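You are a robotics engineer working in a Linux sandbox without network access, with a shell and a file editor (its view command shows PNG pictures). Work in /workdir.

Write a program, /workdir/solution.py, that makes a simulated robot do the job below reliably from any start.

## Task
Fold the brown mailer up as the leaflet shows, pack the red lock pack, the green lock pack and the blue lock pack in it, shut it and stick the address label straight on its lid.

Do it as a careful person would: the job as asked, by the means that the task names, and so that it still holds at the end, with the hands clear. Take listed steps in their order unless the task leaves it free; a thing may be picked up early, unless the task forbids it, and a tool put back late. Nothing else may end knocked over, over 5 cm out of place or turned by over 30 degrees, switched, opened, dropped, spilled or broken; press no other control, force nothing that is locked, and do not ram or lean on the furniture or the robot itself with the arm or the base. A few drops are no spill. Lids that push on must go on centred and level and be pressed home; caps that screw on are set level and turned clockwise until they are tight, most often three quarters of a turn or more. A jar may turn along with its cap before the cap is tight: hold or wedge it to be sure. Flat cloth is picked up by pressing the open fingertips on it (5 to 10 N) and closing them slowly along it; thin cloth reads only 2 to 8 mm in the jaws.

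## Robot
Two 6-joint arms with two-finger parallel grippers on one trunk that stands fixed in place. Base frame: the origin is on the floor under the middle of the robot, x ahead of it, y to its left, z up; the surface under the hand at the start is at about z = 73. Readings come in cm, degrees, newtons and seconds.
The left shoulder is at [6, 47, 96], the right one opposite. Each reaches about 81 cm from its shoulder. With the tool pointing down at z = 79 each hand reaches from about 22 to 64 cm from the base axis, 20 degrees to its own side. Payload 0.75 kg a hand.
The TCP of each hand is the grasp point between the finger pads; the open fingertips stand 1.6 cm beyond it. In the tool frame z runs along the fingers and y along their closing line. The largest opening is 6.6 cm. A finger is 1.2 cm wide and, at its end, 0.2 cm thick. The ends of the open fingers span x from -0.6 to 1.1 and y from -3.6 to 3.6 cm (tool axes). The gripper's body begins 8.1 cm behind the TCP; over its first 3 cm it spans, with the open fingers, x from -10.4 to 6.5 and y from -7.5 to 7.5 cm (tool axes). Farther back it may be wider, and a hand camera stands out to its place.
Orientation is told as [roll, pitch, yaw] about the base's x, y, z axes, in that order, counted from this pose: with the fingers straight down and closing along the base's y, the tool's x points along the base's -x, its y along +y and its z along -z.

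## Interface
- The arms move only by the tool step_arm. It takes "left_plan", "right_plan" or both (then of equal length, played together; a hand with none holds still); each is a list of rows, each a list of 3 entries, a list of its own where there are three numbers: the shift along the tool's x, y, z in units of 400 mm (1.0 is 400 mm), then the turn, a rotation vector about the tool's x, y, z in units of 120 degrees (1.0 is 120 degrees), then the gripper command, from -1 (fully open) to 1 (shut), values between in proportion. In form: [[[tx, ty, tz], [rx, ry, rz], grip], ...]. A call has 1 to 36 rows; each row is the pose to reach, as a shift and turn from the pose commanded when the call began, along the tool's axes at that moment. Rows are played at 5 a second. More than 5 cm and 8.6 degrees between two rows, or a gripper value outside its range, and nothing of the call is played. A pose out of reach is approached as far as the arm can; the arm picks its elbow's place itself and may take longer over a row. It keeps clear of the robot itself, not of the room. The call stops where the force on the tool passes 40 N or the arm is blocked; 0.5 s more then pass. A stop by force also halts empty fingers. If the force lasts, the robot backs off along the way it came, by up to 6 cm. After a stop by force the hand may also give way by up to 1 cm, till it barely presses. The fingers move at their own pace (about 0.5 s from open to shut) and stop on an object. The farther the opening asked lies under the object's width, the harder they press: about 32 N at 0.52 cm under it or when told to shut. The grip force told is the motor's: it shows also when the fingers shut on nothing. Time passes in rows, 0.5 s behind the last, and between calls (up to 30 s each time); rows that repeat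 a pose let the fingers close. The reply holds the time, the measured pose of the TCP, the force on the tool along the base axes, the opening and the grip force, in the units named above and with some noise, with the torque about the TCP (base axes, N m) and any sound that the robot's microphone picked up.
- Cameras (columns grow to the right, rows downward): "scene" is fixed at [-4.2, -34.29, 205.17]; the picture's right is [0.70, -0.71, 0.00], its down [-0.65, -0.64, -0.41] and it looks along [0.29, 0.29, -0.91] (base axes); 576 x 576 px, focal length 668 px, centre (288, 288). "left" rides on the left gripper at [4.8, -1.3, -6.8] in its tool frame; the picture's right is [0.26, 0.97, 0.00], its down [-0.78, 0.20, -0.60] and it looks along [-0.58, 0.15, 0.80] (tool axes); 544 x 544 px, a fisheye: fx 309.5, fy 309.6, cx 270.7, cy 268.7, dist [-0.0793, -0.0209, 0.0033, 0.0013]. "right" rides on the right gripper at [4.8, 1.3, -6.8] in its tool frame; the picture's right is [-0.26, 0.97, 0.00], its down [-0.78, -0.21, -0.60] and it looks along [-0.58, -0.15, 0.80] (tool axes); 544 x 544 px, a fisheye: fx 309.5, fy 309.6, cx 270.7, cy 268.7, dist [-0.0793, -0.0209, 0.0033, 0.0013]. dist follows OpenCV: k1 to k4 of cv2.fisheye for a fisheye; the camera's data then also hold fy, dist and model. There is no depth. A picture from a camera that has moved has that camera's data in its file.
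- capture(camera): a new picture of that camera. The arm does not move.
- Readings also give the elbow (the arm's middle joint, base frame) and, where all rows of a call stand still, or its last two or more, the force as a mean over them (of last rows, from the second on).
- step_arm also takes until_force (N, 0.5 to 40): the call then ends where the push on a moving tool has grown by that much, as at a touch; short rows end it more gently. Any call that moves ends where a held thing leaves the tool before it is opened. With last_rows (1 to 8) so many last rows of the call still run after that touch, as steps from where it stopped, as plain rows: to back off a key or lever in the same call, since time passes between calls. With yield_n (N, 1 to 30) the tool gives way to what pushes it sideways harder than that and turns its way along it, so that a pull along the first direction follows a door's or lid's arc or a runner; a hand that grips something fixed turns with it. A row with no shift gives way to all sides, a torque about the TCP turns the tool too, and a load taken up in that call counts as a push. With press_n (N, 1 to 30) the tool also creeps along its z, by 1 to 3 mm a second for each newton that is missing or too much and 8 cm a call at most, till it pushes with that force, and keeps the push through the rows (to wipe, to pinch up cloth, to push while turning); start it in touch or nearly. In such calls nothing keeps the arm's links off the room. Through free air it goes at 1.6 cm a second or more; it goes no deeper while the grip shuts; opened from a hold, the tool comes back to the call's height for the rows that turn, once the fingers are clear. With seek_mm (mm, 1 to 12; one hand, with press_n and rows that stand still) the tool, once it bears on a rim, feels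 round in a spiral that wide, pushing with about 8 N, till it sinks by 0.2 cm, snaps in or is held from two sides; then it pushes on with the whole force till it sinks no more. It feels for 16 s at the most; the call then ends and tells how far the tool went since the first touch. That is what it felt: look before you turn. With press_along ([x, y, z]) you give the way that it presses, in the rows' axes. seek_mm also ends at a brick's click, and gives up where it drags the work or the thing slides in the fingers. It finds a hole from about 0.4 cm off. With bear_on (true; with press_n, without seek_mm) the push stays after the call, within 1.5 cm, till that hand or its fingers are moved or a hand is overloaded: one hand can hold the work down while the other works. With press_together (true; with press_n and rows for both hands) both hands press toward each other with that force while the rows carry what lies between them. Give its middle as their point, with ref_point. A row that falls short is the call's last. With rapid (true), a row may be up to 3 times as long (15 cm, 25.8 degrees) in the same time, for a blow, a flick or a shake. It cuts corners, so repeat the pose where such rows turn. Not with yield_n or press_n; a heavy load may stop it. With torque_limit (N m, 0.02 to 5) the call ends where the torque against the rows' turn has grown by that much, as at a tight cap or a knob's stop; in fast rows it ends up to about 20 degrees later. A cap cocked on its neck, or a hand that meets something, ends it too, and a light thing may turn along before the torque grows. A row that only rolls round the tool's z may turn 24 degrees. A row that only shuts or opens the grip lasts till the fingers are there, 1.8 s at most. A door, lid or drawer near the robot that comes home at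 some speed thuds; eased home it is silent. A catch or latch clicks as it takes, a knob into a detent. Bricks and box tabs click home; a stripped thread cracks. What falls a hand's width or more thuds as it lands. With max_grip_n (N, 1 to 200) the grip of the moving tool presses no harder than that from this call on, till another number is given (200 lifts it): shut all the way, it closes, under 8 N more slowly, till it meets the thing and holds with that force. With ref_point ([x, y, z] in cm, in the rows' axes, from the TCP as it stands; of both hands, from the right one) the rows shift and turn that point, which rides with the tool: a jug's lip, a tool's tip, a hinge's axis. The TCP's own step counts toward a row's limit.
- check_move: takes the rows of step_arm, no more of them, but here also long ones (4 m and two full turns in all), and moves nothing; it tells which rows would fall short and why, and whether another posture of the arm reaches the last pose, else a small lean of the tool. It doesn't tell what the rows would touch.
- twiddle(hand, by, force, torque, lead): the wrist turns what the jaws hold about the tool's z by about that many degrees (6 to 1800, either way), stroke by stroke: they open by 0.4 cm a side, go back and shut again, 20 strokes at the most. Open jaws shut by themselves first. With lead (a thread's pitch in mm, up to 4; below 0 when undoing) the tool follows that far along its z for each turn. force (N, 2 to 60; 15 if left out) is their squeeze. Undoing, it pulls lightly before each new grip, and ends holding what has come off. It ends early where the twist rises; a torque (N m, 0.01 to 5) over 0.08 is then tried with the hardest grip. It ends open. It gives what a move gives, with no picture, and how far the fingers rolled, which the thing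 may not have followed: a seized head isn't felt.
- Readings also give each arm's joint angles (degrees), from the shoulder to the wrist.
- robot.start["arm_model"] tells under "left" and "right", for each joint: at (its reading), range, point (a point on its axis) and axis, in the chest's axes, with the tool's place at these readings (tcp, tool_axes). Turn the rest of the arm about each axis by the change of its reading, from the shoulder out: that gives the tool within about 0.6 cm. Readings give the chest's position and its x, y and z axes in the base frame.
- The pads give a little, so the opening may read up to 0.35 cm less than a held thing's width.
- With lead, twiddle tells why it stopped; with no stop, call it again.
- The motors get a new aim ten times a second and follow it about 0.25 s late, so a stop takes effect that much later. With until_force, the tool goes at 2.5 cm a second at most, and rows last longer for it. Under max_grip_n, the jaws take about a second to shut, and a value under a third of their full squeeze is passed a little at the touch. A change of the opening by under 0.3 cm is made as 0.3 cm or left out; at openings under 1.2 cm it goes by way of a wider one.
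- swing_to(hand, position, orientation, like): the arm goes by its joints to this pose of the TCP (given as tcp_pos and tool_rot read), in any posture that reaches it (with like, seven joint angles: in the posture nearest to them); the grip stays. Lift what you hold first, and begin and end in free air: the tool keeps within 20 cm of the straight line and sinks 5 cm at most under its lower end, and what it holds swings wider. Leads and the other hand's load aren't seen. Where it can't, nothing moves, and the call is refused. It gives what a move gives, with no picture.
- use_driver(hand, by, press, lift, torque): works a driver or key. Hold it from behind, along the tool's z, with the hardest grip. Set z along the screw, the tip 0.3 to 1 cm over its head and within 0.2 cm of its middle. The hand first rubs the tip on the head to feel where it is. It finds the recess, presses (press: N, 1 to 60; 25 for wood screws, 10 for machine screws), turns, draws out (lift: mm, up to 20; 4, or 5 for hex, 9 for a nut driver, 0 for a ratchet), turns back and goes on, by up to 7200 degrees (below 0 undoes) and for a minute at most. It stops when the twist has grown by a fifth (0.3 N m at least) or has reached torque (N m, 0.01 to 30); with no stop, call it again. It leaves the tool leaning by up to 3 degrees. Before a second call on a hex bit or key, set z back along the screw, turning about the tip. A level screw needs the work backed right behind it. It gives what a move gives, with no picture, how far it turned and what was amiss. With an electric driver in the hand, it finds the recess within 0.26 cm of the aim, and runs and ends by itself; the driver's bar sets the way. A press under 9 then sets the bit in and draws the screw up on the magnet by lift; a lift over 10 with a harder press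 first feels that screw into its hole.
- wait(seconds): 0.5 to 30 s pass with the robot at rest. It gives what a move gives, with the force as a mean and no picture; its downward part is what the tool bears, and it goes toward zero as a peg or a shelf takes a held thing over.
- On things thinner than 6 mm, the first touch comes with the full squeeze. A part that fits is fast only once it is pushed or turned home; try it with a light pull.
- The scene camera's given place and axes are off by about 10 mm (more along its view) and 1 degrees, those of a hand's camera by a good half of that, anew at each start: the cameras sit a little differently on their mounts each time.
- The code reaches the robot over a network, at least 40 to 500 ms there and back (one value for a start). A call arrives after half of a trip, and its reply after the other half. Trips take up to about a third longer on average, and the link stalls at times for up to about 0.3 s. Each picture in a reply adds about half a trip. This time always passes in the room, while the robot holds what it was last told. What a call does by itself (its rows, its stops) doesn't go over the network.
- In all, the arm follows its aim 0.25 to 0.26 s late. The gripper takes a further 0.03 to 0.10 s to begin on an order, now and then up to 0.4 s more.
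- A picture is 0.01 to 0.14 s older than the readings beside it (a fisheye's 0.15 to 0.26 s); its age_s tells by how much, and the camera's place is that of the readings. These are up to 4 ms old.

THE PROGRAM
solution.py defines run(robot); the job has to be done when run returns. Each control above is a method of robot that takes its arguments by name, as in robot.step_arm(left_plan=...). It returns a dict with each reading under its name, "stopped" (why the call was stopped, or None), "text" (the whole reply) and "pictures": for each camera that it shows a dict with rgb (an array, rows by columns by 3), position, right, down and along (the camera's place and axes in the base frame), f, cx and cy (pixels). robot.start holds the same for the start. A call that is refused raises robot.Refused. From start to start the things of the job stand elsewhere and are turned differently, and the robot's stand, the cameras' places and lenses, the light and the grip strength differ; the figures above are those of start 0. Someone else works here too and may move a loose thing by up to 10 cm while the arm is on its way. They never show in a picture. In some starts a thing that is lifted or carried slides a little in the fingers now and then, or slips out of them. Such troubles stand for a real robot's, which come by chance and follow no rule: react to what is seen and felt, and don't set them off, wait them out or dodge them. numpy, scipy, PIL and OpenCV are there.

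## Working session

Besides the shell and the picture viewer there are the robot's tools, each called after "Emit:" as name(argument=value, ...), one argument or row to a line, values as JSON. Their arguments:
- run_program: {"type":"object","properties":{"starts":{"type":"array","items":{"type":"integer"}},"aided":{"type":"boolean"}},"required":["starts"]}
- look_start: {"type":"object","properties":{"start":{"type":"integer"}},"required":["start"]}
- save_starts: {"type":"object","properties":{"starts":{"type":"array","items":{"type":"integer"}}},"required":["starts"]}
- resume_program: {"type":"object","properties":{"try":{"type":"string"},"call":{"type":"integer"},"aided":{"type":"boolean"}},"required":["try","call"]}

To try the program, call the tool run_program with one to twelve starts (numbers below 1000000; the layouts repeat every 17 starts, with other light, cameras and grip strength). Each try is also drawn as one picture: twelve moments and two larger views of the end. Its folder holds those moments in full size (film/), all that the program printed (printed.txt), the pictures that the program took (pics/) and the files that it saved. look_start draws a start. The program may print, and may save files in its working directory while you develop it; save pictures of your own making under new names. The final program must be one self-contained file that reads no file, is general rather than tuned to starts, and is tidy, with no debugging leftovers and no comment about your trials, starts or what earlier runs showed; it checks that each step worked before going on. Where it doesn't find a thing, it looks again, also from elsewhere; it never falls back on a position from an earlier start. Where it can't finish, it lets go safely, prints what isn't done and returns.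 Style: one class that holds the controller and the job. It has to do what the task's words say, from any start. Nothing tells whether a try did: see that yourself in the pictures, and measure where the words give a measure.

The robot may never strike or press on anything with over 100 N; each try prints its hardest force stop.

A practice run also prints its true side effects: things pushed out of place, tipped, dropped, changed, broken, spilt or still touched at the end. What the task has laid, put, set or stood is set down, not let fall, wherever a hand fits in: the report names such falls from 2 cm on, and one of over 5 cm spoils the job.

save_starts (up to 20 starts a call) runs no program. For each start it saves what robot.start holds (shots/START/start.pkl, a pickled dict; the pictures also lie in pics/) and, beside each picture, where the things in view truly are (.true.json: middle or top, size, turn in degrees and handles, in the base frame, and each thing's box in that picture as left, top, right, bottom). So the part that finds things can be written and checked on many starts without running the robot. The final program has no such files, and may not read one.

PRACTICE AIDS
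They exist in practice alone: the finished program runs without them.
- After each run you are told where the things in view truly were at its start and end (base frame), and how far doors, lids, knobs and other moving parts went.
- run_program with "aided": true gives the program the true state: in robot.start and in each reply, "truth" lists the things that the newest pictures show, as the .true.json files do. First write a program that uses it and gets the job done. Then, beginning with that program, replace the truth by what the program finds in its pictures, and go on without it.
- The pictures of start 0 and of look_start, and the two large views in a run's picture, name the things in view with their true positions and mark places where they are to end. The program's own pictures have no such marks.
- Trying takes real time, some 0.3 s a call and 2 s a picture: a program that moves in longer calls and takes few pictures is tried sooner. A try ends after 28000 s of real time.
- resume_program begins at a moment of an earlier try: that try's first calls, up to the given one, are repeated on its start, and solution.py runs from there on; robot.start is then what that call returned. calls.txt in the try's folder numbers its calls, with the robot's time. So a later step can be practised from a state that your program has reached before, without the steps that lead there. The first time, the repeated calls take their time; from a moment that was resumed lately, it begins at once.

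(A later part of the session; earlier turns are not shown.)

```bash
cd /workdir; cat src/50_fold.py src/60_shut.py
```

```text
    # ------------------------------------------------------------------ folding

    def spot(self, name, point, **angles):
        """Where in the box frame a point of a panel of the flat blank is, with some creases at other angles."""
        return carry(self.panel_poses(frame(), {**self.fold, **angles})[NAMES.index(name)], point)

    def catch_edge(self, hand, place, edge, length, pitch=0, spin=0, gap=0.6):
        """Close one fingertip against a free edge while the other presses on the card; whether it grips.

        In the frame of this place the flap points toward the hand's own side.
        """
        def at(roll, height, press=0.0, push=0.0):
            point = [edge[0], edge[1] + gap - OPEN / 2, height + 0.55 * abs(sin(pitch))]
            return self.tip(hand, point, [roll, pitch, spin], OPEN, place=place, force=[0, -push, -press])

        self.go(**{hand: [at(0, 5), at(0, 1.4)]})
        self.move(**{hand: [at(0, CARD), at(0, CARD, 10)]}, pace=0.7, touching=True)
        card = self.tip_at(hand, cos(spin))[2]
        self.move(**{hand: at(5, CARD, 10)}, touching=True)
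        roll = np.clip(np.degrees((card - self.tip_at(hand, -cos(spin))[2] - 0.06) / (OPEN + 0.2)), -1, 4)
        self.move(**{hand: at(roll, CARD / 2, 16, 3)}, touching=True)
        self.play([{hand: (self.sent[hand], length - 1.8)}], max_grip_n=7)
        return self.now[hand + '_width'] > length - 1.3

    def roll_up(self, hand, place, edge, length, most, pitch=0, spin=0, gap=0.6):
        """Catch a flap's edge, roll it up as far as the arm reaches and let it go."""
        caught = self.catch_edge(hand, place, edge, length, pitch, spin, gap)
        start, width, force = self.aimed(hand), self.width[hand], self.force[hand]
        pivot = carry(place, [edge[0], SIDE[hand] * (edge[1] - length - 0.2), CARD / 2])

        def at(angle):
            rotation = turn(SIDE[hand] * angle * place[:3, 0])
            return frame(rotation, pivot - rotation @ pivot) @ start

        angle = caught * next((angle for angle in range(most, 20, -3) if self.strain(hand, at(angle)) < 0.3), 20)
        if caught:
            steps = (1, 2, 3.5, 6, *np.linspace(10, angle, angle // 4))
            self.move(**{hand: [(at(step), width, force) for step in steps]}, touching=True, rest=4)
            caught = self.now[hand + '_width'] > width + 0.4
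        say('   roll',angle,caught,self.now[hand + '_width'])
        self.move(**{hand: [(at(angle), OPEN, share * force) for share in (0.3, 0)]}, touching=True, max_grip_n=200)
        self.move(**{hand: [self.shifted(hand, 3 * UP), (frame(None, 7 * UP) @ start, OPEN, np.zeros(3))]}, touching=True)
        return angle * caught

    def fork(self, angle, point, width=OPEN):
        """The left hand's waypoint with its lower fingertip on a point of the lid, the back wall being at this angle."""
        spin = np.interp(angle + self.fold['lid'], [0, 36, 150], [0, 40, 93])
        return self.tip('left', self.spot('lid', point, back=angle), [58, 0, spin], width, finger=-1)

    def open_flap(self, hand, name, least, yaw, *catch, **grasp):
        """Roll a flap up by its edge till it stays open far enough for a finger."""
        for _ in range(7):
            if self.fold[name] > least:
                return
            peak = self.fold[name] + self.roll_up(hand, self.box @ frame(turn([0, 0, yaw])), *catch, **grasp)
            self.fold[name] = max(self.fold[name], 0.5 * (peak - 13))
            self.park(hand)
            self.look(loose={name: 8, 'back': 4})
        raise Failed(f'the {name} flap could not be lifted off the table')

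    def swing_back_wall(self, peak):
        """Push the back wall up to an angle with a finger behind the lid."""
        rest = self.fold['back']
        if rest < 15:
            x = 19.3
            self.go(left=[self.fork(0, [x, 16.5, z]) for z in (5, 0.7)])
            way = [self.fork(angle, [x, y, 0.45]) for angle, y in ((0, 14.5), (0, 9.0), (3, 8.4), (8, 7.6), (16, 7))]
        else:
            x = 18.2
            self.go(left=[self.fork(rest, [x, 17, z]) for z in (2, -2.0)])
            way = [self.fork(rest, [x, 8.5, -2.0])]
        way += [self.fork(angle, [x, 7, 0]) for angle in (*np.arange(max(30, rest + 5), peak, 8), peak)]
        self.move(left=way, pace=1.2, touching=True)

    def leave_lid(self, start, rest):
        """Let the back wall swing back to its rest and draw the fingers out sideways."""
        way = [self.fork(angle, [18.5, 7, 0]) for angle in np.arange(start, rest - 15, -8)]
        self.move(left=way + [self.fork(rest - 15, [18.5, 18, 0])], pace=2.0, touching=True)
        self.fold['back'] = rest

    def bear_down(self, hand, pose):
        """Press a wall over till the shut hand is at this pose, and give the crease time to set."""
        force = 10
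        for _ in range(5):
            self.move(**{hand: (pose, 0.0, -force * UP)}, pace=1.0, touching=True, rest=3)
            miss = self.tool(hand)[2, 3] - pose[2, 3]
            say('   bear',round(force,1),round(miss,2),self.now[hand+'_contact_force'])
            force = np.clip(force + 8 * miss * (abs(miss) > 0.12), 4, 23)
        self.now = self.robot.wait(seconds=14)
        self.peek(hand)

    def lid_pinch(self, wall, lid, width):
        """The left hand's waypoint with its far pad flat on the back of the lid."""
        place = self.box @ frame(turn([0, 90 - wall - lid, 0]), self.spot('back', [12.2, 0, CARD / 2], back=wall))
        return self.tip('left', [CARD / 2 + 0.1, 7, 6], [54, 0, 90], width, -1, place)

    def set_back_wall(self, peak):
        """Overbend the back wall by pressing the upright lid down on it, which leaves the lid leaning back."""
        self.swing_back_wall(88)
        self.move(left=[self.lid_pinch(92, 0, width) for width in (5, 0.3)], pace=1.0, touching=True)
        self.grip('left', 0)
        self.where('left'); self.peek('left')
        way = [self.lid_pinch(wall, 98 - wall, 0.3)[0] for wall in np.linspace(98, peak, 8)]
        self.move(left=[(pose, 0.0, np.zeros(3)) for pose in way[:-1]], pace=1.0, touching=True)
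        self.bear_down('left', way[-1])
        self.move(left=[(pose, 0.0, np.zeros(3)) for pose in way[:-4:-1]], pace=1.5, touching=True)
        self.move(left=[self.lid_pinch(118, -26, 2.5), self.lid_pinch(100, -30, 5)], pace=1.5, touching=True)
        self.fold.update({'back': 0.6 * peak, 'lid': -27, 'left back ear': -30, 'right back ear': -30})
        self.move(left=[self.fork(self.fold['back'], [18.5, y, -2]) for y in (7, 18)], pace=2.0, touching=True)

    def front_hook(self, angle, reach, drop=0.0, width=2.0):
        """The right hand's waypoint with its near fingertip behind the front wall."""
        point = [3.2, 5.9 + reach * cos(angle), CARD / 2 + reach * sin(angle) - drop]
        lean = np.interp(angle, [20, 60, 150], [2, 14, 8])
        return self.tip('right', point, [lean, 17, 0], width, -1, self.box @ frame(turn([0, 0, -90])))

    def sweep_front_wall(self, peak=146):
        """Hook the front wall's edge, push it over and give the crease time to set."""
        def hook(angles):
            return [self.front_hook(angle, 5.0, width=3.0) for angle in angles]

        rest = self.fold['front']
        if rest < 45:
            drop = min(1.3, 6.3 * sin(rest) - 0.6)
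            self.go(right=[self.front_hook(rest, 7.0, down, OPEN) for down in (-4, drop + 0.7 * sin(rest))])
            self.play([{'right': (self.sent['right'], 3.0)}], max_grip_n=4)
            width = self.now['right_width']
            way = [self.front_hook(angle, 7.1 - (OPEN - width) / 2, drop - 0.6 * max(0, sin(angle) - sin(rest)), width)
                   for angle in np.arange(rest + 2, 58, 5)]
            self.move(right=[(pose, 3.0, force) for pose, _, force in way], pace=0.8, touching=True)
            self.where('right',-1); self.peek('right')
        else:
            self.go(right=[self.front_hook(rest - 20, 6.0, down, 5) for down in (-5, 0)])
        self.move(right=hook(np.linspace(72, peak - 6, 8)), pace=1.0, touching=True, max_grip_n=200)
        aim = peak
        for _ in range(5):
            self.move(right=hook([aim]), pace=1.0, touching=True)
            x, _, z = self.tip_at('right', -1)
            short = peak - np.degrees(np.arctan2(z - CARD / 2, -x - 5.9))
            say('   front',round(aim),round(short,1),self.now['right_contact_force'])
            if short < 1.5:
                break
            aim = min(peak + 18, aim + short)
        self.now = self.robot.wait(seconds=18)
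        self.peek('right')
        self.move(right=hook(np.linspace(aim, 70, 7)) + [self.front_hook(70, 5, -6, 3.0)], pace=1.5, touching=True)
        self.fold.update({'front': 0.6 * peak, 'left front ear': -15, 'right front ear': -15})

    def ear_push(self, hand, wall, angle, lift=0.0):
        """The waypoint with the shut fingertips on the outside of an ear.

        The left ears are pushed low, to spare the walls, which nothing holds up yet.
        """
        name, back, low = f'{hand} {wall} ear', wall == 'back', hand == 'left'
        ahead = np.interp(angle, [-45, 0, 15, 70, 130], [0, 12, 14, -16, -20] if back else [-6, -12, -12, -6, -4])
        leans = [44, 46, 48] if low else [46, 30, 18] if back else [18, 18, 18]
        lean, height, reach = (np.interp(angle, [15, 80, 130], values)
                               for values in (leans, [7.4, 8.6, 8.2] if low else [8, 9.6, 9.8], [13.5, 13.1, 13.0]))
        upright = np.interp(angle, [-10, 15, 80], [self.fold[wall], 97, 94]) if low else 90
        point = self.spot(name, [height if back else -height, SIDE[hand] * reach, -0.3], **{wall: upright, name: max(angle, -40)})
        point[0] += np.sign(point[0]) * max(0, -40 - angle) / 10
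        return self.tip(hand, point * [1, SIDE[hand], 1] + lift * np.array([0, sin(lean), cos(lean)]), [lean, ahead, 0])

    def sweep_ear(self, hand, wall, peak):
        """Push an ear in, past its place."""
        name = f'{hand} {wall} ear'
        start = self.fold[name] - 25
        self.move(**{hand: [self.ear_push(hand, wall, start, lift) for lift in (8, 0)]})
        self.move(**{hand: [self.ear_push(hand, wall, angle) for angle in np.linspace(start + 16, peak, 13)]},
                  pace=1.2, touching=True, rest=8)
        self.peek(OTHER[hand],hand)
        self.move(**{hand: [self.ear_push(hand, wall, angle, lift) for angle, lift in ((100, 0), (70, 0.5), (60, 8))]},
                  touching=True)
        self.fold[name] = 0.56 * peak

    def side_touch(self, hand, y, z, lean, width, finger):
        """The waypoint with a fingertip here in the cross-section of this hand's side wall."""
        return self.tip(hand, [-0.8, y, z], [lean, np.interp(lean, [0, 25], [-14, -8]), 0], width, finger)

    def straddle(self, height, width, press=0):
        """The right hand's waypoint with one finger on the base and the other outside the front wall."""
        return self.tip('right', [-2.3, 5, height], [19, 3, -90], width, 1, force=-press * UP)

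    def wall_pinch(self, height, width, place=None, press=0):
        """The left hand's waypoint astride the finished left wall."""
        return self.tip('left', [-2, 9, height], [0, -15, 0], width, place=place, force=-press * UP)

    def grasp_box(self):
        """Take hold of the finished left wall."""
        for _ in range(3):
            self.go(left=[self.wall_pinch(height, 4.5) for height in (11, 7.5)])
            if self.move(left=self.wall_pinch(1.6, 4.5), pace=1.5):
                self.move(left=self.wall_pinch(1.6, 0), touching=True, rest=3)
                if 0.5 < self.now['left_width'] < 1.3:
                    return
            self.move(left=[self.shifted('left', z * UP, 4.5) for z in (0.1, 10)], touching=True)
            self.park()
            self.look()
        raise Failed('the box could not be taken hold of')

    def shift_box(self, goal):
        """Slide the box to a place by its left wall, which stays in the hand."""
        self.move(left=[self.wall_pinch(1.6, 0, between(self.box, goal, share), 3) for share in (0, 0.5, 1)],
                  pace=1.5, touching=True, rest=1)
        self.box = goal

    def put_box(self, goal):
        """Slide the box to a place and let go of its wall."""
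        self.shift_box(goal)
        self.move(left=[self.wall_pinch(height, 3) for height in (1.6, 1.6, 1.6, 10)], touching=True)
        self.park()
        self.look(loose={'lid': 5})

    def right_side_place(self):
        """A place for the box where the right hand gets at its side, within reach and clear of the feeder."""
        def cost(place):
            poses = [place @ touch for touch in touches]
            cramped = max(self.strain('right', pose) for pose in poses) + self.strain('left', place @ hold)
            near = max(0, 2.0 - min(self.feeder_gap(pose) for pose in poses[:2]))
            return 5 * cramped + 3 * near + abs(heading(place)) / 12 + abs(place[0, 3] - 37) / 6 + abs(place[1, 3] - 6) / 8

        touches = [inverse(self.box) @ self.side_touch('right', *point)[0] for point in (
            (23.3, 1, 52, OPEN, -1), (20, 1, 52, OPEN, -1), (5.6, 6.7, -10, 0.4, 1), (8.5, 1.2, 0, 0.9, 1), (9, 8.3, 30, OPEN, -1))]
        hold = inverse(self.box) @ self.wall_pinch(1.6, 0)[0]
        return min((on_table(x, y, yaw) for x in (33, 36, 39) for y in range(2, 14, 2) for yaw in (0, 12)), key=cost)

    def roll_side(self, hand):
        """Raise a side wall, fold its inner half over the ears and pinch it flat against them; whether it lies flat."""
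        def follow(points, pace=1.0):
            done = self.move(**{hand: [self.side_touch(hand, *point) for point in points]}, pace=pace, touching=True, rest=1)
            self.where(hand,points[-1][-1],np.round(points[-1][:2],1))
            return done

        if self.fold[f'{hand} outer'] < 25:
            self.go(**{hand: [self.side_touch(hand, 23.3, z, 52, OPEN, -1) for z in (6, 0.75)]})
            arc = [(9.33 + 8.15 * cos(angle), CARD / 2 + 8.15 * sin(angle), np.interp(angle, [10, 90], [52, 30]), OPEN, -1)
                   for angle in (12, 24, 38, 52, 66, 80, 93)]
            follow([(17.6, 0.6, 52, OPEN, -1)] + arc + [(y, z, 30, OPEN, -1) for y, z in ((8.0, 7.7), (7.4, 7.2), (6.9, 6.7))])
            self.peek(hand)
            follow([(6.7, 6.7, 25, 0.4, -1)], 0.4)
            follow([(5.8, 6.7, -6, 0.4, 1)])
            follow([(5.7, 6.7, -12, 2.5, 1), (5.6, 6.7, -11, OPEN, 1)], 0.3)
        else:
            _, y, z = self.spot(f'{hand} inner', [0, SIDE[hand] * 19.5, 0]) * SIDE[hand]
            z = abs(z)
            self.go(**{hand: [self.side_touch(hand, y + off, z + off, 35, OPEN, 1) for off in (5, 1.5)]})
            follow([(y - 0.3, z - 0.5, 35, OPEN, 1), (y / 2 + 2.6, z / 2 + 3.0, 24, OPEN, 1), (5.6, 6.3, 12, OPEN, 1)])
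        follow([(5.4, 5.6, 10, OPEN, 1), (5.3, 4.8, 3, 4.6, 1)], 0.8)
        self.peek(hand)
        if hand == 'left':
            self.move(right=self.straddle(CARD, 4.3, 14), touching=True, rest=1)
        flat = (follow([(5.9, 3.6, 0, 3.7, 1), (6.9, 2.2, 0, 2.8, 1), (7.3, 1.3, 0, 2.6, 1)], 0.6)
                and self.tip_at(hand)[2] < 2.6 and follow([(8.95, 1.6, 0, 0, 0)], 0.15) and self.now[hand + '_width'] < 1.15)
        self.peek(hand)
        if flat:
            self.move(**{hand: [self.side_touch(hand, 9, z, 0, 3.5, 0) for z in (1.6, 1.6, 1.6, 10)]}, touching=True)
        else:
            self.move(**{hand: [self.side_touch(hand, y, z, lean, OPEN, 1)
                                for y, z, lean in ((5.4, 5.6, 10), (6, 7, 15), (10, 11, 30), (12, 15, 30))]}, pace=1.2, touching=True)
        return flat

    def latch(self, hand):
        """Stroke down the side wall with a light pinch till its tabs click into the base; gives the clicks."""
        def at(height, width, press=0):
            return *self.side_touch(hand, 9, height, 0, width, 0)[:2], -press * UP

        self.move(**{hand: at(2.4, 3)}, pace=1.5)
        self.move(**{hand: at(2.4, 0)}, touching=True, rest=5, max_grip_n=7)
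        clicks = self.now['text'].count('click')
        self.move(**{hand: [at(1.9, 0, 8), at(0.9, 0, 8)]}, pace=0.4, touching=True, rest=1)
        clicks += self.now['text'].count('click')
        self.move(**{hand: [at(height, 3.5) for height in (0.9, 0.9, 0.9, 10)]}, touching=True, max_grip_n=200)
        return clicks

    # ------------------------------------------------------------------ shutting

    def lid_touch(self, hand, lid, y, ahead, width, finger, height=6.5):
        """The waypoint with the jaws astride the lid, a fingertip being this far ahead of the card's middle."""
        place = self.box @ frame(turn([0, -lid, 0]), [5.9, 0, 6.3 + CARD / 2])
        return self.tip(hand, [-ahead, y, height], [60, 0, 90], width, finger, place)

    def take_lid(self, hand):
        """Pinch the lid beside its unfolded wing and set it upright."""
        lid = self.fold['lid'] + self.fold['back'] - 90
        self.go(**{hand: [self.lid_touch(hand, lid, y, 0.4, 6, 0) for y in (19, 15.5)]})
        self.move(**{hand: self.lid_touch(hand, lid, 6.5, 0.4, 6, 0)}, pace=2.0)
        self.move(**{hand: [self.lid_touch(hand, angle, 6.5, 0, width, 0) for angle, width in ((lid / 2, 2), (0, 0.3), (0, 0))]},
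                  pace=0.6, touching=True, rest=2)
        self.fold.update(back=90, lid=0)
        return self.now[hand + '_width'] > 0.12

    def crease_tuck(self, peak):
        """Push the tuck flap forward with the flank of the right hand's shut fingers, then down."""
        def at(x, z, push=0):
            return self.tip('right', [x, 0, z], [15, -38, 0], force=[-push, 0, 0])

        x, _, z = self.spot('tuck', [28.0, 0, -0.3], tuck=peak)
        self.move(right=[self.tip('right', [12, 16, 28], [15, -38, 0]), at(13, 28), at(13, 20.6)])
        self.move(right=[at(6, 20.6, 3)], pace=1.0, touching=True)
        self.peek('left'); self.where('right')
        self.move(right=[at(1.4, 20.6, 3)], pace=1.0, touching=True)
        self.peek('left'); self.where('right')
        self.move(right=[at(1.3, 18), at(x, z)], pace=1.0, touching=True, rest=3)
        self.peek('left'); self.where('right')
        self.move(right=[at(1.3, 18), at(1.2, 21), at(1.2, 25), self.tip('right', [3, 17, 24], [40, 0, 45])], touching=True)
        self.fold['tuck'] = 0.55 * peak

    def wing_touch(self, hand, angle, reach=4.3):
        """The waypoint with the near fingertip on the outside of a wing and the far one behind the lid."""
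        ahead = reach * sin(angle)
        width = np.interp(angle, [110, 135], [OPEN, ahead + 0.5])
        return self.lid_touch(hand, 0, 8.2 + reach * cos(angle), ahead, width, 1)

    def fold_wing(self, hand):
        """Push a wing round and pinch it on the lid."""
        start = self.fold[f'{hand} wing'] - 35
        self.move(**{hand: [self.wing_touch(hand, start, reach) for reach in (9, 4.3)]})
        self.move(**{hand: [self.wing_touch(hand, angle) for angle in np.linspace(start + 15, 110, 9)]}, pace=1.2, touching=True)
        self.peek(hand)
        self.move(**{hand: [self.wing_touch(hand, angle) for angle in (122, 135, 150, 165)]}, pace=0.6, touching=True, rest=2)
        self.peek(hand)
        self.move(**{hand: self.lid_touch(hand, 0, 4.2, 0, 0, 0)}, pace=0.4, touching=True, rest=2)
        self.peek(hand); self.where(hand)

    def leave_wing(self, hand):
        return [self.wing_touch(hand, angle, reach) for angle, reach in ((165, 4.3), (135, 4.3), (110, 4.3), (80, 4.5), (50, 7), (25, 12))]

    def lid_push(self, lid, gap=0.1, press=0.0):
        """The right hand's waypoint with its shut fingertips on the outside of the lid."""
        point = self.spot('lid', [21.4, 0, -gap], lid=lid)
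        return self.tip('right', point, [18, np.interp(lid, [30, 70], [10, 0]), 0], force=-press * UP)

    def hinge_hold(self, lid, off=0.0, press=0.0):
        """The left hand's waypoint with one fingertip behind the back wall and the other on the lid."""
        low, high = np.array([6.35, 0, 5.0]), self.spot('lid', [17.3, 0, -0.2], lid=lid)
        line = low - high
        place = self.box @ frame(turn([0, np.degrees(np.arctan2(-line[2], line[0])), 0]), (low + high) / 2)
        return self.tip('left', [0, 0.9 * off, off], [42, 0, 90], min(OPEN, np.linalg.norm(line) - 0.2), place=place,
                        force=-press * UP)

    def tuck_push(self, lid, tuck, over, push=2.5, back=0.0):
        """The right hand's waypoint with its fingers' flank on the tuck flap, their tips this far over its edge."""
        x, _, z = self.spot('tuck', [29.35 - max(0, over), 0, 0], lid=lid, tuck=tuck)
        ahead = np.interp(lid + tuck, [100, 155, 190], [6, 2, -20])
        return self.tip('right', [x - back - 0.55 + 0.2 * min(0, over), 0, z + min(0, over) + 0.55 * sin(ahead)],
                        [14, ahead, 0], force=[push, 0, 0])

    def lower_lid(self):
        """Press the lid down, first by its tuck flap, which stays outside; it springs back halfway."""
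        def at(lid, gap=0.2, tuck=self.fold['tuck'] + 12):
            point = self.spot('tuck', [26.8, 0, -gap], lid=lid, tuck=tuck)
            return self.tip('right', point, [20, np.interp(lid, [0, 60], [6, -4]), 0])

        start, tuck = self.fold['lid'], self.fold['tuck']
        above = at(start, 2.5, tuck)
        self.move(right=[(frame(None, [0, -15, 3]) @ above[0], *above[1:]), above])
        self.move(right=[at(angle) for angle in np.linspace(start, 62, 8)], pace=1.2, touching=True, rest=1)
        self.peek('scene'); self.where('right')
        self.move(right=[at(40, 1.0, tuck), at(15, 2.5, tuck), self.lid_push(15, 2)], touching=True)
        self.move(right=[self.lid_push(angle) for angle in np.linspace(25, 87, 7)], pace=1.2, touching=True, rest=10)
        self.peek('scene'); self.where('right')
        self.move(right=[self.lid_push(angle) for angle in (70, 50, 25)], touching=True)
        self.fold['lid'] = 50

    def tuck_in(self):
        """Bend the tuck flap in by its edge, slide up on its face and take it down behind the front wall."""
        tuck, lid = self.fold['tuck'], self.fold['lid']
        pose, width, force = self.tuck_push(lid, tuck, -1.5, 0, 2.0)
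        self.go(left=[self.hinge_hold(lid, off) for off in (5, 1.5)], right=[(frame(None, z * UP) @ pose, width, force) for z in (9, 0)])
        self.move(left=self.hinge_hold(lid), pace=1.0, rest=1)
        self.where('left',1); self.where('left',-1)
        self.move(right=[self.tuck_push(lid, angle, -1.5, np.interp(angle, [tuck, 90], [1, 2.5])) for angle in np.linspace(tuck, 104, 7)],
                  pace=0.6, touching=True)
        self.where('right'); self.peek('scene')
        self.move(left=self.hinge_hold(lid, 0, 3), right=self.tuck_push(lid, 107, 1.5), pace=0.5, touching=True)
        self.where('right'); self.peek('scene')
        for angle in (lid + 3, 60, 68):
            self.move(left=self.hinge_hold(angle, 0, 3), right=self.tuck_push(angle, 125, 1.7), pace=0.4, touching=True)
            self.where('right', tag=str(angle)); self.where('left',1); self.peek('scene')
        self.move(left=self.hinge_hold(73, 0, 5), right=self.shifted('right', [-2.5, 0, 1]), pace=0.5, touching=True)
        self.peek('scene')
        self.move(right=[self.shifted('right', 6 * UP), self.lid_push(68, 1.5)], touching=True)
        self.move(left=self.hinge_hold(73, 5), right=self.lid_push(80), touching=True)
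        self.move(right=[self.lid_push(90, press=press) for press in (3, 12)], pace=0.6, touching=True, rest=8)
        self.where('right'); self.peek('scene')
        self.unhold('right', (0, 0, 9))
        self.fold.update(lid=91, tuck=89)
```

```bash
cd /workdir; cat src/70_label.py src/80_job.py; cat lib/dev.py exp/common.py; cat sum.sh
```

```text
    # ------------------------------------------------------------------ the label

    def slide_shut_box(self, goal):
        """Slide the shut mailer under two fingertips."""
        def at(share, height=0.0, press=0.0):
            pose, width, force = self.tip('left', [0, 0, 6.6 + height], [22, 0, 90], OPEN, place=between(self.box, goal, share))
            return pose, width, press * (0.35 * unit(goal[:3, 3] - self.box[:3, 3]) * (share > 0) - UP)

        self.move(left=[at(0, 5), at(0, 1)])
        self.move(left=[at(0), at(0, 0, 9)] + [at(share, 0, 9) for share in (0.05, 0.5, 1)], pace=1.0, touching=True)
        self.box = goal
        self.unhold('left')

    def find_label(self):
        """Look over the right of the table till the label is seen on its feeder."""
        for point, angles in (([36, 32, 22], [0, 10, 0]), ([29, 38, 22], [0, 5, 0]), ([46, 33, 22], [0, 15, 0]),
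                              ([38, 44, 24], [0, 10, 0]), ([40, 22, 24], [-10, 10, 0])):
            self.move(right=self.tip('right', point, angles, OPEN, place=FLOOR), pace=4.0, rest=2)
            view = self.picture('right')
            rough = self.spot_label(view)
            self.label = None if rough is None else self.fit_label(view, rough, [0, 0, 5, 1, 1, 0.1])
            if self.label is not None:
                return
        raise Failed('the label was not found')

    def label_pinch(self, place, x, z, tilt, width=0.0):
        """The right hand's waypoint along a label's axis, tilted down, with its lower fingertip here."""
        return self.tip('right', [x, 0, z], [0, tilt - 90, 90], width, 1, place)

    def scoop(self, tilt):
        """The waypoints that put the lower fingertip under the label's free end, and those that turn it up and pinch it."""
        x, z = -4.6 + 1.5 * cos(tilt), -1.5 * sin(tilt)
        wide = min(OPEN, (1.5 * sin(tilt) + 0.6) / cos(tilt))
        under = [(x - 4.5 * cos(tilt) - 0.5, z + 4.5 * sin(tilt), wide), (x - 1.5 * cos(tilt) - 0.5, -0.2, wide),
                 (x - 0.5, z - 0.1, wide), (x, z, wide)]
        pinch = [(x + 0.25, -0.3, 0.75 * wide), (x + 0.6, 0.9, 1.5), (x + 1.2, 2.1, 0.0)]
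        return [[self.label_pinch(self.label, x, z, tilt, width) for x, z, width in way] for way in (under, pinch)]

    def peel_label(self):
        """Scoop up the label's free end, pinch it and peel it off the feeder."""
        def cost(tilt):
            under, pinch = self.scoop(tilt)
            return max(self.strain('right', pose) for pose, _, _ in under + pinch) + abs(tilt - 64) / 50

        for _ in range(4):
            tilt, before = min(range(52, 77, 4), key=cost), self.label
            say('   tilt',tilt,round(cost(tilt),2))
            self.go(right=self.scoop(tilt)[0][0], rest=2)
            self.label = self.fit_label(self.picture('right'), before, [0, 0, 4, 1, 1, 0.3], (30, 20, 12, 8, 5, 3))
            if self.label is None:
                self.find_label()
            elif apart(before, self.label)[0] < 1.5:
                break
        say('   label at',self.label[:3,3],heading(self.label)); lab(self)
        under, pinch = self.scoop(tilt)
        self.go(right=under[:2])
        self.move(right=under[2:], pace=0.6)
        self.where('right'); lab(self)
        self.move(right=pinch, pace=0.35, touching=True, rest=3)
        lab(self)
        self.move(right=[self.label_pinch(self.label, 4.5 - 7.4 * cos(tilt), z, tilt) for z in (7.4 * sin(tilt), 10.5)],
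                  pace=1.0, touching=True)

    def label_place(self):
        return self.box @ frame(None, [0, -2.3, 6.5])

    def label_over(self, place, angle, height=0.0):
        """The waypoint that has the label's far end this high over its place, and its near end raised by this angle."""
        return self.label_pinch(place, 4.5 - 7.45 * cos(angle), 7.45 * sin(angle) + height, 30)

    def held_label(self):
        """Show the label to the left hand over the lid; how it sits in the fingers, or None if it is not there."""
        self.go(right=[self.label_over(self.label_place(), 37, height) for height in (7, 2)],
                left=self.tip('left', [8, 9, 13], [25, 10, 130], OPEN), rest=2)
        meant = self.tool('right') @ frame([[0, -1, 0], [0, 0, -1], [1, 0, 0]], [0.25, 0, 1.6])
        meant = meant @ frame(turn([0, 7, 0])) @ frame(None, [2.9, 0, 0])
        view = self.picture('left')
        seen = self.fit_label(view, meant, [2, 4, 8, 0.6, 0.6, 0.2], (30, 20, 12, 8, 5, 3))
        say('   held',None if seen is None else ((inverse(meant)@seen)[:3,3],turn_of((inverse(meant)@seen)[:3,:3]))); lab(self)
        if seen is None:
            return None
        grip = inverse(meant) @ seen
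        return frame(turn([0, 0, heading(grip)]), grip[:3, 3] * [1, 1, 0])

    def lid_press(self, point, steps):
        """Move the left hand's shut fingertips over a point of the shut lid, through these (height, force)."""
        self.move(left=[self.tip('left', [*point[:2], 6.5 + height], [30, 8, 0], force=-force * UP) for height, force in steps],
                  pace=1.0, touching=True)

    def lay_label(self, grip):
        """Lay the label's far end on the lid, press it on, and draw the finger out from under the near end."""
        place = self.label_place() @ inverse(grip)
        self.go(right=self.label_over(place, 37, 1.2))
        self.move(right=[self.label_over(place, angle) for angle in (37, 30, 22, 14, 7)], pace=0.6, touching=True)
        lab(self)
        self.move(left=self.tip('left', [3.2, -2.3, 11], [30, 8, 0]))
        self.lid_press((3.2, -2.3), ((1, 0), (0, 0), (0, 8), (0, 8), (0, 0), (1, 0)))
        self.lid_press((1.0, -2.3), ((1, 0), (0, 0), (0, 8), (0, 8)))
        self.move(right=[self.label_pinch(place, x, z, 30, 1.6) for x, z in ((-2.9, 0.8), (-3.6, 0.5), (-6.5, 0.4), (-7, 5))],
                  pace=0.5, touching=True)
        self.unhold('left')
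        lab(self)

    def press_label(self):
        """Press the label on from end to end, and see that it lies straight."""
        def seen():
            self.move(left=self.tip('left', [0, 4, 14], [10, 0, 70], OPEN), right=self.home('right'), rest=2)
            label = self.fit_label(self.picture('left'), self.label_place(), [0, 0, 8, 1.5, 1.5, 0.1], (40, 25, 15, 8, 5, 3))
            if label is None:
                raise Failed('the label is not seen on the lid')
            return inverse(self.box) @ label

        label = seen()
        for x in (3.4, 1.1, -1.1, -3.4):
            self.lid_press(carry(label, [x, 0, 0]), ((1.5, 0), (0, 0), (0, 8), (0, 8), (0, 8), (0, 0), (1.5, 0)))
        self.rise('left')
        label = seen()
        say('   stuck',label[:3,3],heading(label)); lab(self)
        self.park()
        if abs(heading(label)) > 8:
            raise Failed(f'the label sits {abs(heading(label)):.0f} degrees askew')

    # ------------------------------------------------------------------ the job, step by step

    def survey(self):
        self.calibrate()
        self.find_packs()
        self.find_label()
        self.leftmost = max(pack[1, 3] for pack in self.packs.values())
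        self.line = min(1.0, self.leftmost - 19.5)

    def clear_table(self):
        """Put the packs where the blank and the hands won't meet them, and lay the blank square."""
        goal = on_table(27.7, self.line, 0)
        parts = ([[x, y, 0] for x in (-6, 6) for y in (-23, 23)], [[x, y, 0] for x in (-12, 21) for y in (-14.5, 14.5)],
                 [[x, y, 0] for x in (21, 29.4) for y in (-8, 8)])
        swept = [np.concatenate([carry(between(self.box, goal, share), part) for share in (0, 0.5, 1)]) for part in parts]
        self.make_room(self.work_zones() + swept)
        self.park()
        self.look()

    def raise_lid(self):
        """Crease the back wall, so that the lid stands off the table."""
        for _ in range(4):
            self.bring(27.7, (9, 12))
            self.open_flap('left', 'left wing', 12.5, 0, (19.9, 13.6), 5.4, 44, pitch=-22)
            self.clamp('right')
            self.swing_back_wall(95)
            self.peek('left')
            self.leave_lid(95, 52)
            self.unhold('right')
            self.park()
            self.look(loose={'back': 60, 'left wing': 8, 'lid': 4})
            if self.fold['back'] > 27:
                return
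        raise Failed('the lid could not be raised')

    def fold_front(self):
        for _ in range(4):
            self.bring(37.5, (1, 18.5))
            self.open_flap('right', 'front', 11, -90, (3.2, 12.2), 6.3, 40, pitch=12, gap=0.4)
            self.hold('left', (3.5, 3.6), (26, 5, -78), 15)
            self.sweep_front_wall()
            self.unhold('left', (0, 4, 10))
            self.park()
            self.look(loose={'front': 90, 'back': 5, 'left front ear': 35, 'right front ear': 35})
            if self.fold['front'] > 78:
                return
        raise Failed('the front wall does not stay up')

    def fold_back(self):
        for peak, least in ((156, 85), (163, 83), (168, 78)):
            self.bring(37.5, (1, 18.5), 1.5)
            self.clamp('right')
            self.set_back_wall(peak)
            self.unhold('right')
            self.park()
            self.look(loose={'back': 70, 'lid': 30, 'left back ear': 35, 'right back ear': 35, 'left wing': 8, 'front': 5})
            if self.fold['back'] > least:
                return
        raise Failed('the back wall does not stay up')

    def open_sides(self):
        self.bring(37.5, (1, 18.5), 1.5)
        for hand in SIDE:
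            self.open_flap(hand, f'{hand} inner', 12.5, 0, (-0.8, 22.55), 6.25, 44, pitch=-6, spin=180, gap=0.45)

    def fold_left_ears(self):
        for _ in range(3):
            walls = [wall for wall in ('front', 'back') if self.fold[f'left {wall} ear'] < 60]
            if not walls:
                return
            self.clamp('right', (-1.2, 14.0), 4.8)
            for wall in walls:
                self.sweep_ear('left', wall, 150)
            self.unhold('right', (0, 0, 12))
            self.park()
            self.look(loose={'left front ear': 140, 'left back ear': 140, 'front': 5, 'back': 5, 'lid': 5, 'left inner': 4})
        raise Failed('the left ears do not stay in')

    def fold_left_side(self):
        for _ in range(3):
            self.go(right=[self.straddle(height, 6.2) for height in (12, 1.5)])
            self.move(right=[self.straddle(CARD, *step) for step in ((6.2, 0), (6.2, 14), (3.5, 14))],
                      pace=0.5, touching=True, rest=3)
            clicks = self.roll_side('left') and self.latch('left')
            self.move(right=self.straddle(CARD, 6.2), touching=True)
            self.unhold('right', (0, 0, 12))
            self.park()
            if self.side_holds('left', clicks, SIDE):
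                return
        raise Failed('the left side could not be rolled in')

    def side_holds(self, side, clicks, hands):
        """See whether a side that was rolled in has stayed so or has sprung back."""
        def state(*angles):
            return {**self.fold, **{f'{side} {part}': angle for part, angle in
                                    zip(('outer', 'top', 'inner', 'front ear', 'back ear'), (*angles, 87, 87))}}

        views = [self.picture(hand) for hand in hands]
        latched, sprung = {**state(90, 81, 98), 'front': 90, 'back': 89}, state(50, 35, 65)
        fits = [self.track(views, self.box, fold, {'lid': 5})[3]['good'].mean() for fold in (latched, sprung)]
        holds = fits[0] + 0.03 * min(clicks, 2) > fits[1]
        say('   side',side,'clicks',clicks,np.round(fits,2))
        self.fold = latched if holds else sprung
        loose = {'lid': 5, 'right inner': 5, 'right front ear': 5, 'right back ear': 5} if side == 'left' else {'lid': 5}
        if not holds:
            loose.update({f'{side} outer': 45, f'{side} inner': 30, 'back': 5})
        self.look(hands, loose, views=views)
        return holds

    def fold_right_ears(self):
        self.grasp_box()
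        self.shift_box(self.right_side_place())
        self.look(['right'], loose={'lid': 5, 'right inner': 5, 'right front ear': 25, 'right back ear': 25})
        for _ in range(3):
            walls = [wall for wall in ('front', 'back') if self.fold[f'right {wall} ear'] < 60]
            if not walls:
                return
            for wall in walls:
                self.sweep_ear('right', wall, 152)
            self.park('right')
            self.look(['right'], loose={'right front ear': 140, 'right back ear': 140, 'lid': 5, 'right inner': 4})
        raise Failed('the right ears do not stay in')

    def fold_right_side(self):
        for _ in range(3):
            clicks = self.roll_side('right') and self.latch('right')
            self.park('right')
            if self.side_holds('right', clicks, ['right']):
                self.put_box(on_table(31, self.line, 0))
                return
        raise Failed('the right side could not be rolled in')

    def pack(self):
        for colour, point in zip(COLOURS, ([0.4, -2.85, CARD], [0.4, 2.85, CARD], [0.4, 0, CARD + PACK[2]])):
            self.pack_in(colour, point)
        self.park()
        self.look(loose={'lid': 5})

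    def crease_lid(self):
        """Fold the tuck flap and both wings forward."""
        for _ in range(3):
            if np.max(np.divide(apart(self.box, on_table(31, self.line, 0)), [2.5, 8])) > 1:
                self.grasp_box()
                self.put_box(on_table(31, self.line, 0))
            held = self.take_lid('left')
            if held and self.fold['tuck'] < 45:
                self.crease_tuck(118)
            if held:
                self.fold_wing('right')
            self.move(left=[self.lid_touch('left', 0, y, 0, 5, 0) for y in (6.5, 6.5, 17)], touching=True)
            if held:
                self.fold_wing('left')
                self.move(**{hand: self.leave_wing(hand) for hand in SIDE}, pace=1.2, touching=True)
                self.fold.update({'left wing': 100, 'right wing': 100})
            self.fold['lid'] = -10
            self.park()
            self.look(loose={'lid': 30, 'tuck': 65, 'left wing': 100, 'right wing': 100})
            if self.fold['tuck'] > 40 and min(self.fold['left wing'], self.fold['right wing']) > 70:
                return
        raise Failed('the flaps of the lid could not be folded')

    def shut(self):
        self.lower_lid()
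        self.park()
        self.look(loose={'lid': 50, 'tuck': 25})
        for _ in range(3):
            self.tuck_in()
            self.park()
            self.look(loose={'lid': 55})
            if self.fold['lid'] > 75:
                self.fold['lid'] = 91
                return
            self.fold['tuck'] = 50
            self.look(loose={'lid': 8, 'tuck': 40})
        raise Failed('the lid does not stay shut')

    def stick_label(self):
        self.slide_shut_box(on_table(39, self.line, 0))
        self.park()
        self.look()
        for _ in range(3):
            self.peel_label()
            grip = self.held_label()
            if grip is not None:
                self.lay_label(grip)
                self.press_label()
                return
            self.find_label()
        raise Failed('the label could not be peeled off')

    def steps(self):
        """The steps, under what they achieve."""
        return {'folding the mailer': [self.survey, self.clear_table, self.raise_lid, self.fold_front, self.fold_back,
                                       self.open_sides, self.fold_left_ears, self.fold_left_side, self.fold_right_ears,
                                       self.fold_right_side],
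                'packing it': [self.pack], 'shutting it': [self.crease_lid, self.shut], 'labelling it': [self.stick_label]}
"""Practice harness: logging, truth, resuming."""
import pickle, glob, copy, builtins, time, traceback, numpy as np
from scipy.spatial.transform import Rotation
np.set_printoptions(precision=2,suppress=True,linewidth=200)
def say(*a):
    with open('out.txt','a') as f: builtins.print(*a,file=f)
SKIP=('at','watch','wanted','truth','trace','robot','now','panel_map','rim_panel','rim_point','rim_along','rings','log','marks')
SHORT={'front wall':'front','back wall':'back','tuck flap':'tuck','lid wing':'wing','outer wall':'outer','wall top':'top','inner wall':'inner'}
def short(n):
    n=n.replace('brown mailer ','')
    for k,v in SHORT.items(): n=n.replace(k,v)
    return n
class Proxy:
    def __init__(s,r): s.r=r; s.start=r.start; s.Refused=r.Refused; s.calls=0; s.last=None; s.job=None
    def __getattr__(s,k):
        f=getattr(s.r,k)
        def g(**kw):
            if time.time()>s.until: raise TimeoutError('real time is up')
            o=f(**kw); s.calls+=1; s.last=o
            if 'clock' in o: s.reading=o
            for t in o.get('truth') or []: s.job.truth[short(t['name'])]=t
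            if k!='capture':
                extra=[l[:170] for l in o['text'].split('\n') if l.strip() and not l.startswith(('clock','left_','right_','chest','left joints','right joints','stops so'))]
                if extra and k!='check_move': say(f'   !{s.calls} [{o.get("clock")}]',*extra)
            return o
        return g
def harness(Job,G):
    class Dev(Job):
        def __init__(s,robot):
            p=Proxy(robot); p.job=s; s.truth={}; s.log=[]; s.trace=[]; s.marks=[]; s.stage=None; s.verbose=False; s.wanted=[]; s.watch=None
            if robot.start.get('clock',0)>0:
                s.robot=p; s.now=robot.start; s.prepare_blank(); key=s.key(); best=None
                for f in sorted(glob.glob('/workdir/runs/*/marks.pkl')):
                    for k,calls,st in pickle.load(open(f,'rb')):
                        d=np.abs(k-key).max()
                        if best is None or d<=best[0]+1e-9: best=(d,calls,st,f)
                s.force={h:np.zeros(3) for h in G['SIDE']}; s.bend={h:np.zeros(6) for h in G['SIDE']}; s.__dict__.update(best[2]); p.calls=best[1]; say('resumed',round(best[0],2),best[3][14:-10],s.stage)
            else: super().__init__(p)
            for t in robot.start.get('truth') or []: s.truth[short(t['name'])]=t
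        def play(s,rows,*a,**kw):
            if s.verbose:
                cmd={}
                for h in rows[0]:
                    q=s.joints(h); cmd[h]=[]
                    for r in rows: q=s.solve(h,r[h][0],q); cmd[h].append(q)
            ok=super().play(rows,*a,**kw)
            s.check(rows)
            if s.watch: s.watch()
            if s.verbose: s.trace.append(dict(ok=ok,cmd=cmd,q={h:s.joints(h) for h in cmd},aim=dict(s.aim),sag=dict(s.sag),slack=dict(s.slack),F={h:s.now[h+'_contact_force']+s.now[h+'_torque'] for h in cmd}))
            return ok
        def lead(s,hand,pose,force):
            c=super().lead(hand,pose,force); s.wanted.append((hand,pose,G['apart'](s.aimed(hand),pose))); return c
        def check(s,rows):
            worst={}; n=len(rows[0])
            for i,(h,p,(d,a)) in enumerate(s.wanted):
                w=rows[min(i//n,len(rows)-1)][h][1]; B=s.hand_blocks(w); P=G['carry'](p,np.concatenate(B)); body=P[np.concatenate(B)[:,2]<0]
                for k,v in (('reach',d+a/5-0.15),('table',73.5-body[:,2].min()),('platform',np.minimum(19.5-P[:,0],85.2-P[:,2]).max()),('leaflet',np.minimum(P[:,0]-60.5-0.3*(P[:,2]-73),20-P[:,1]).max())):
                    if v>0: worst[h[0]+' '+k]=round(float(max(v,worst.get(h[0]+' '+k,0))),1)
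            if worst: say(f'   ?{s.robot.calls}',worst)
            s.wanted=[]
        def key(s): return np.r_[s.now['clock'],s.now['left_tcp_pos'],s.now['right_tcp_pos'],s.now['left_tool_rot'],s.now['right_tool_rot']]
        def mark(s,name):
            if 'clock' not in (s.robot.last or {'clock':0}): s.now=s.robot.wait(seconds=0.5)
            s.stage=name; say(f'== {name} @{s.robot.calls} t={s.now["clock"]} {time.strftime("%H:%M")}')
            s.marks.append((s.key(),s.robot.calls,copy.deepcopy({k:v for k,v in s.__dict__.items() if k not in SKIP})))
            pickle.dump(s.marks,open('marks.pkl','wb'))
        def picture(s,hand,tag=''):
            o=s.robot.capture(camera=hand); shot=o['pictures'][hand]
            s.log.append(dict(known={k:v['now'] for k,v in s.truth.items() if 'now' in v},cam=hand,tag=tag or s.stage,pic=shot,truth=o.get('truth'),now={k:v for k,v in s.now.items() if k not in('pictures','truth','arm_model','text')},
                state=copy.deepcopy({k:v for k,v in s.__dict__.items() if k not in SKIP})))
            return s.develop(hand,shot) if hand!='scene' else None
        def peek(s,*cams,tag=''):
            fresh={}
            for c in cams:
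                s.picture(c,tag); fresh.update({short(t['name']):t for t in s.log[-1]['truth'] or []})
            b=s.truth.get('brown mailer') or dict(centre=[],yaw=-90,tilt='')
            say(f'  pic{len(s.log)-1} {tag}:',', '.join(f"{k.replace('right ','R').replace('left ','L')} {t['now']:.0f}" for k,t in fresh.items() if 'now' in t and (abs(t['now'])>0.5)),'| box',*b['centre'],b['yaw']+90,'tilt',b['tilt'])
        def look(s,hands=('left','right'),loose=None,span=4,views=None):
            n=len(s.log); e=super().look(hands,loose,span,views); b=s.truth.get('brown mailer'); T={}
            for x in s.log[n:]: T.update({short(t['name']):t.get('now') for t in x['truth'] or []})
            err=np.r_[s.box[:2,3]-b['centre'][:2],G['heading'](s.box)-b['yaw']-90].round(1) if b and 'brown mailer' in T else ''
            say(f'  look{len(s.log)-1}',s.box[:2,3].round(1),round(G['heading'](s.box),1),'err',err,f"good {e['good'].sum()}/{len(e['good'])}",*[f"{k.replace('right ','R').replace('left ','L')} {s.fold[k]:.0f}/{T.get(k) if T.get(k) is None else round(T[k])}" for k in loose or {}])
            return e
        def true_box(s):
            b=s.truth['brown mailer']; s.box=G['on_table'](*b['centre'][:2],b['yaw']+90)
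        def where(s,h,finger=0,tag=''):
            d=s.tool(h)[:3,3]-s.aimed(h)[:3,3]
            say(f'  {tag} {h[0]} tip',s.tip_at(h,finger).round(2),'miss',d.round(2),'F',np.round(s.now[h+'_contact_force']),'w',s.now[h+'_width'])
        def finish(s):
            pickle.dump(s.log,open('log.pkl','wb')); pickle.dump(s.trace,open('trace.pkl','wb')); say(f'end @{s.robot.calls} t={s.now["clock"]}')
    return Dev
def launch(Job,G,robot,script):
    j=harness(Job,G)(robot); j.robot.until=G['UNTIL']
    try: script(j)
    except Exception: say(traceback.format_exc()[-1500:])
    finally: j.finish()
def offline(Job,e):
    """A job object in the state of a logged picture."""
    j=Job.__new__(Job); j.prepare_blank(); j.__dict__.update(copy.deepcopy(e['state'])); j.now=e['now']; return j
def true_line(j):
    l=j.truth['address label']; lab=on_table(*l['centre'][:2],l['yaw']+90)
    return max(-9,carry(lab,corners([12,12,7])+[3.9,0,0])[:,1].max()+24)
def lab(j):
    j.peek('right','left'); l=j.truth['address label']; b=j.truth.get('lid') or {}
    say('   label',l['centre'],l['yaw'],l['tilt'],l['foot_top_z'],j.now['right_width'],'lid',b.get('centre'),b.get('now'))
#!/bin/bash
# sum.sh N : short account of all tries of run N
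for d in /workdir/runs/$(printf %03d $1)_*; do echo "#### $(basename $d)"; grep -E '^==|^   !|Error|^end|side |held|stuck|  in |poor' $d/out.txt | sed 's/(the readings.*//; s/; the commanded.*//; s/the force on the tool passed its limit//; s/approached as far as the arm can: //; s/np.float64//g; s/array//g' | cut -c1-150 | awk '/^==/{printf "%s@%s ",$2,substr($3,2); last=$4" "$5; nl=1; next}{if(nl)print last; nl=0; print}'; done
```

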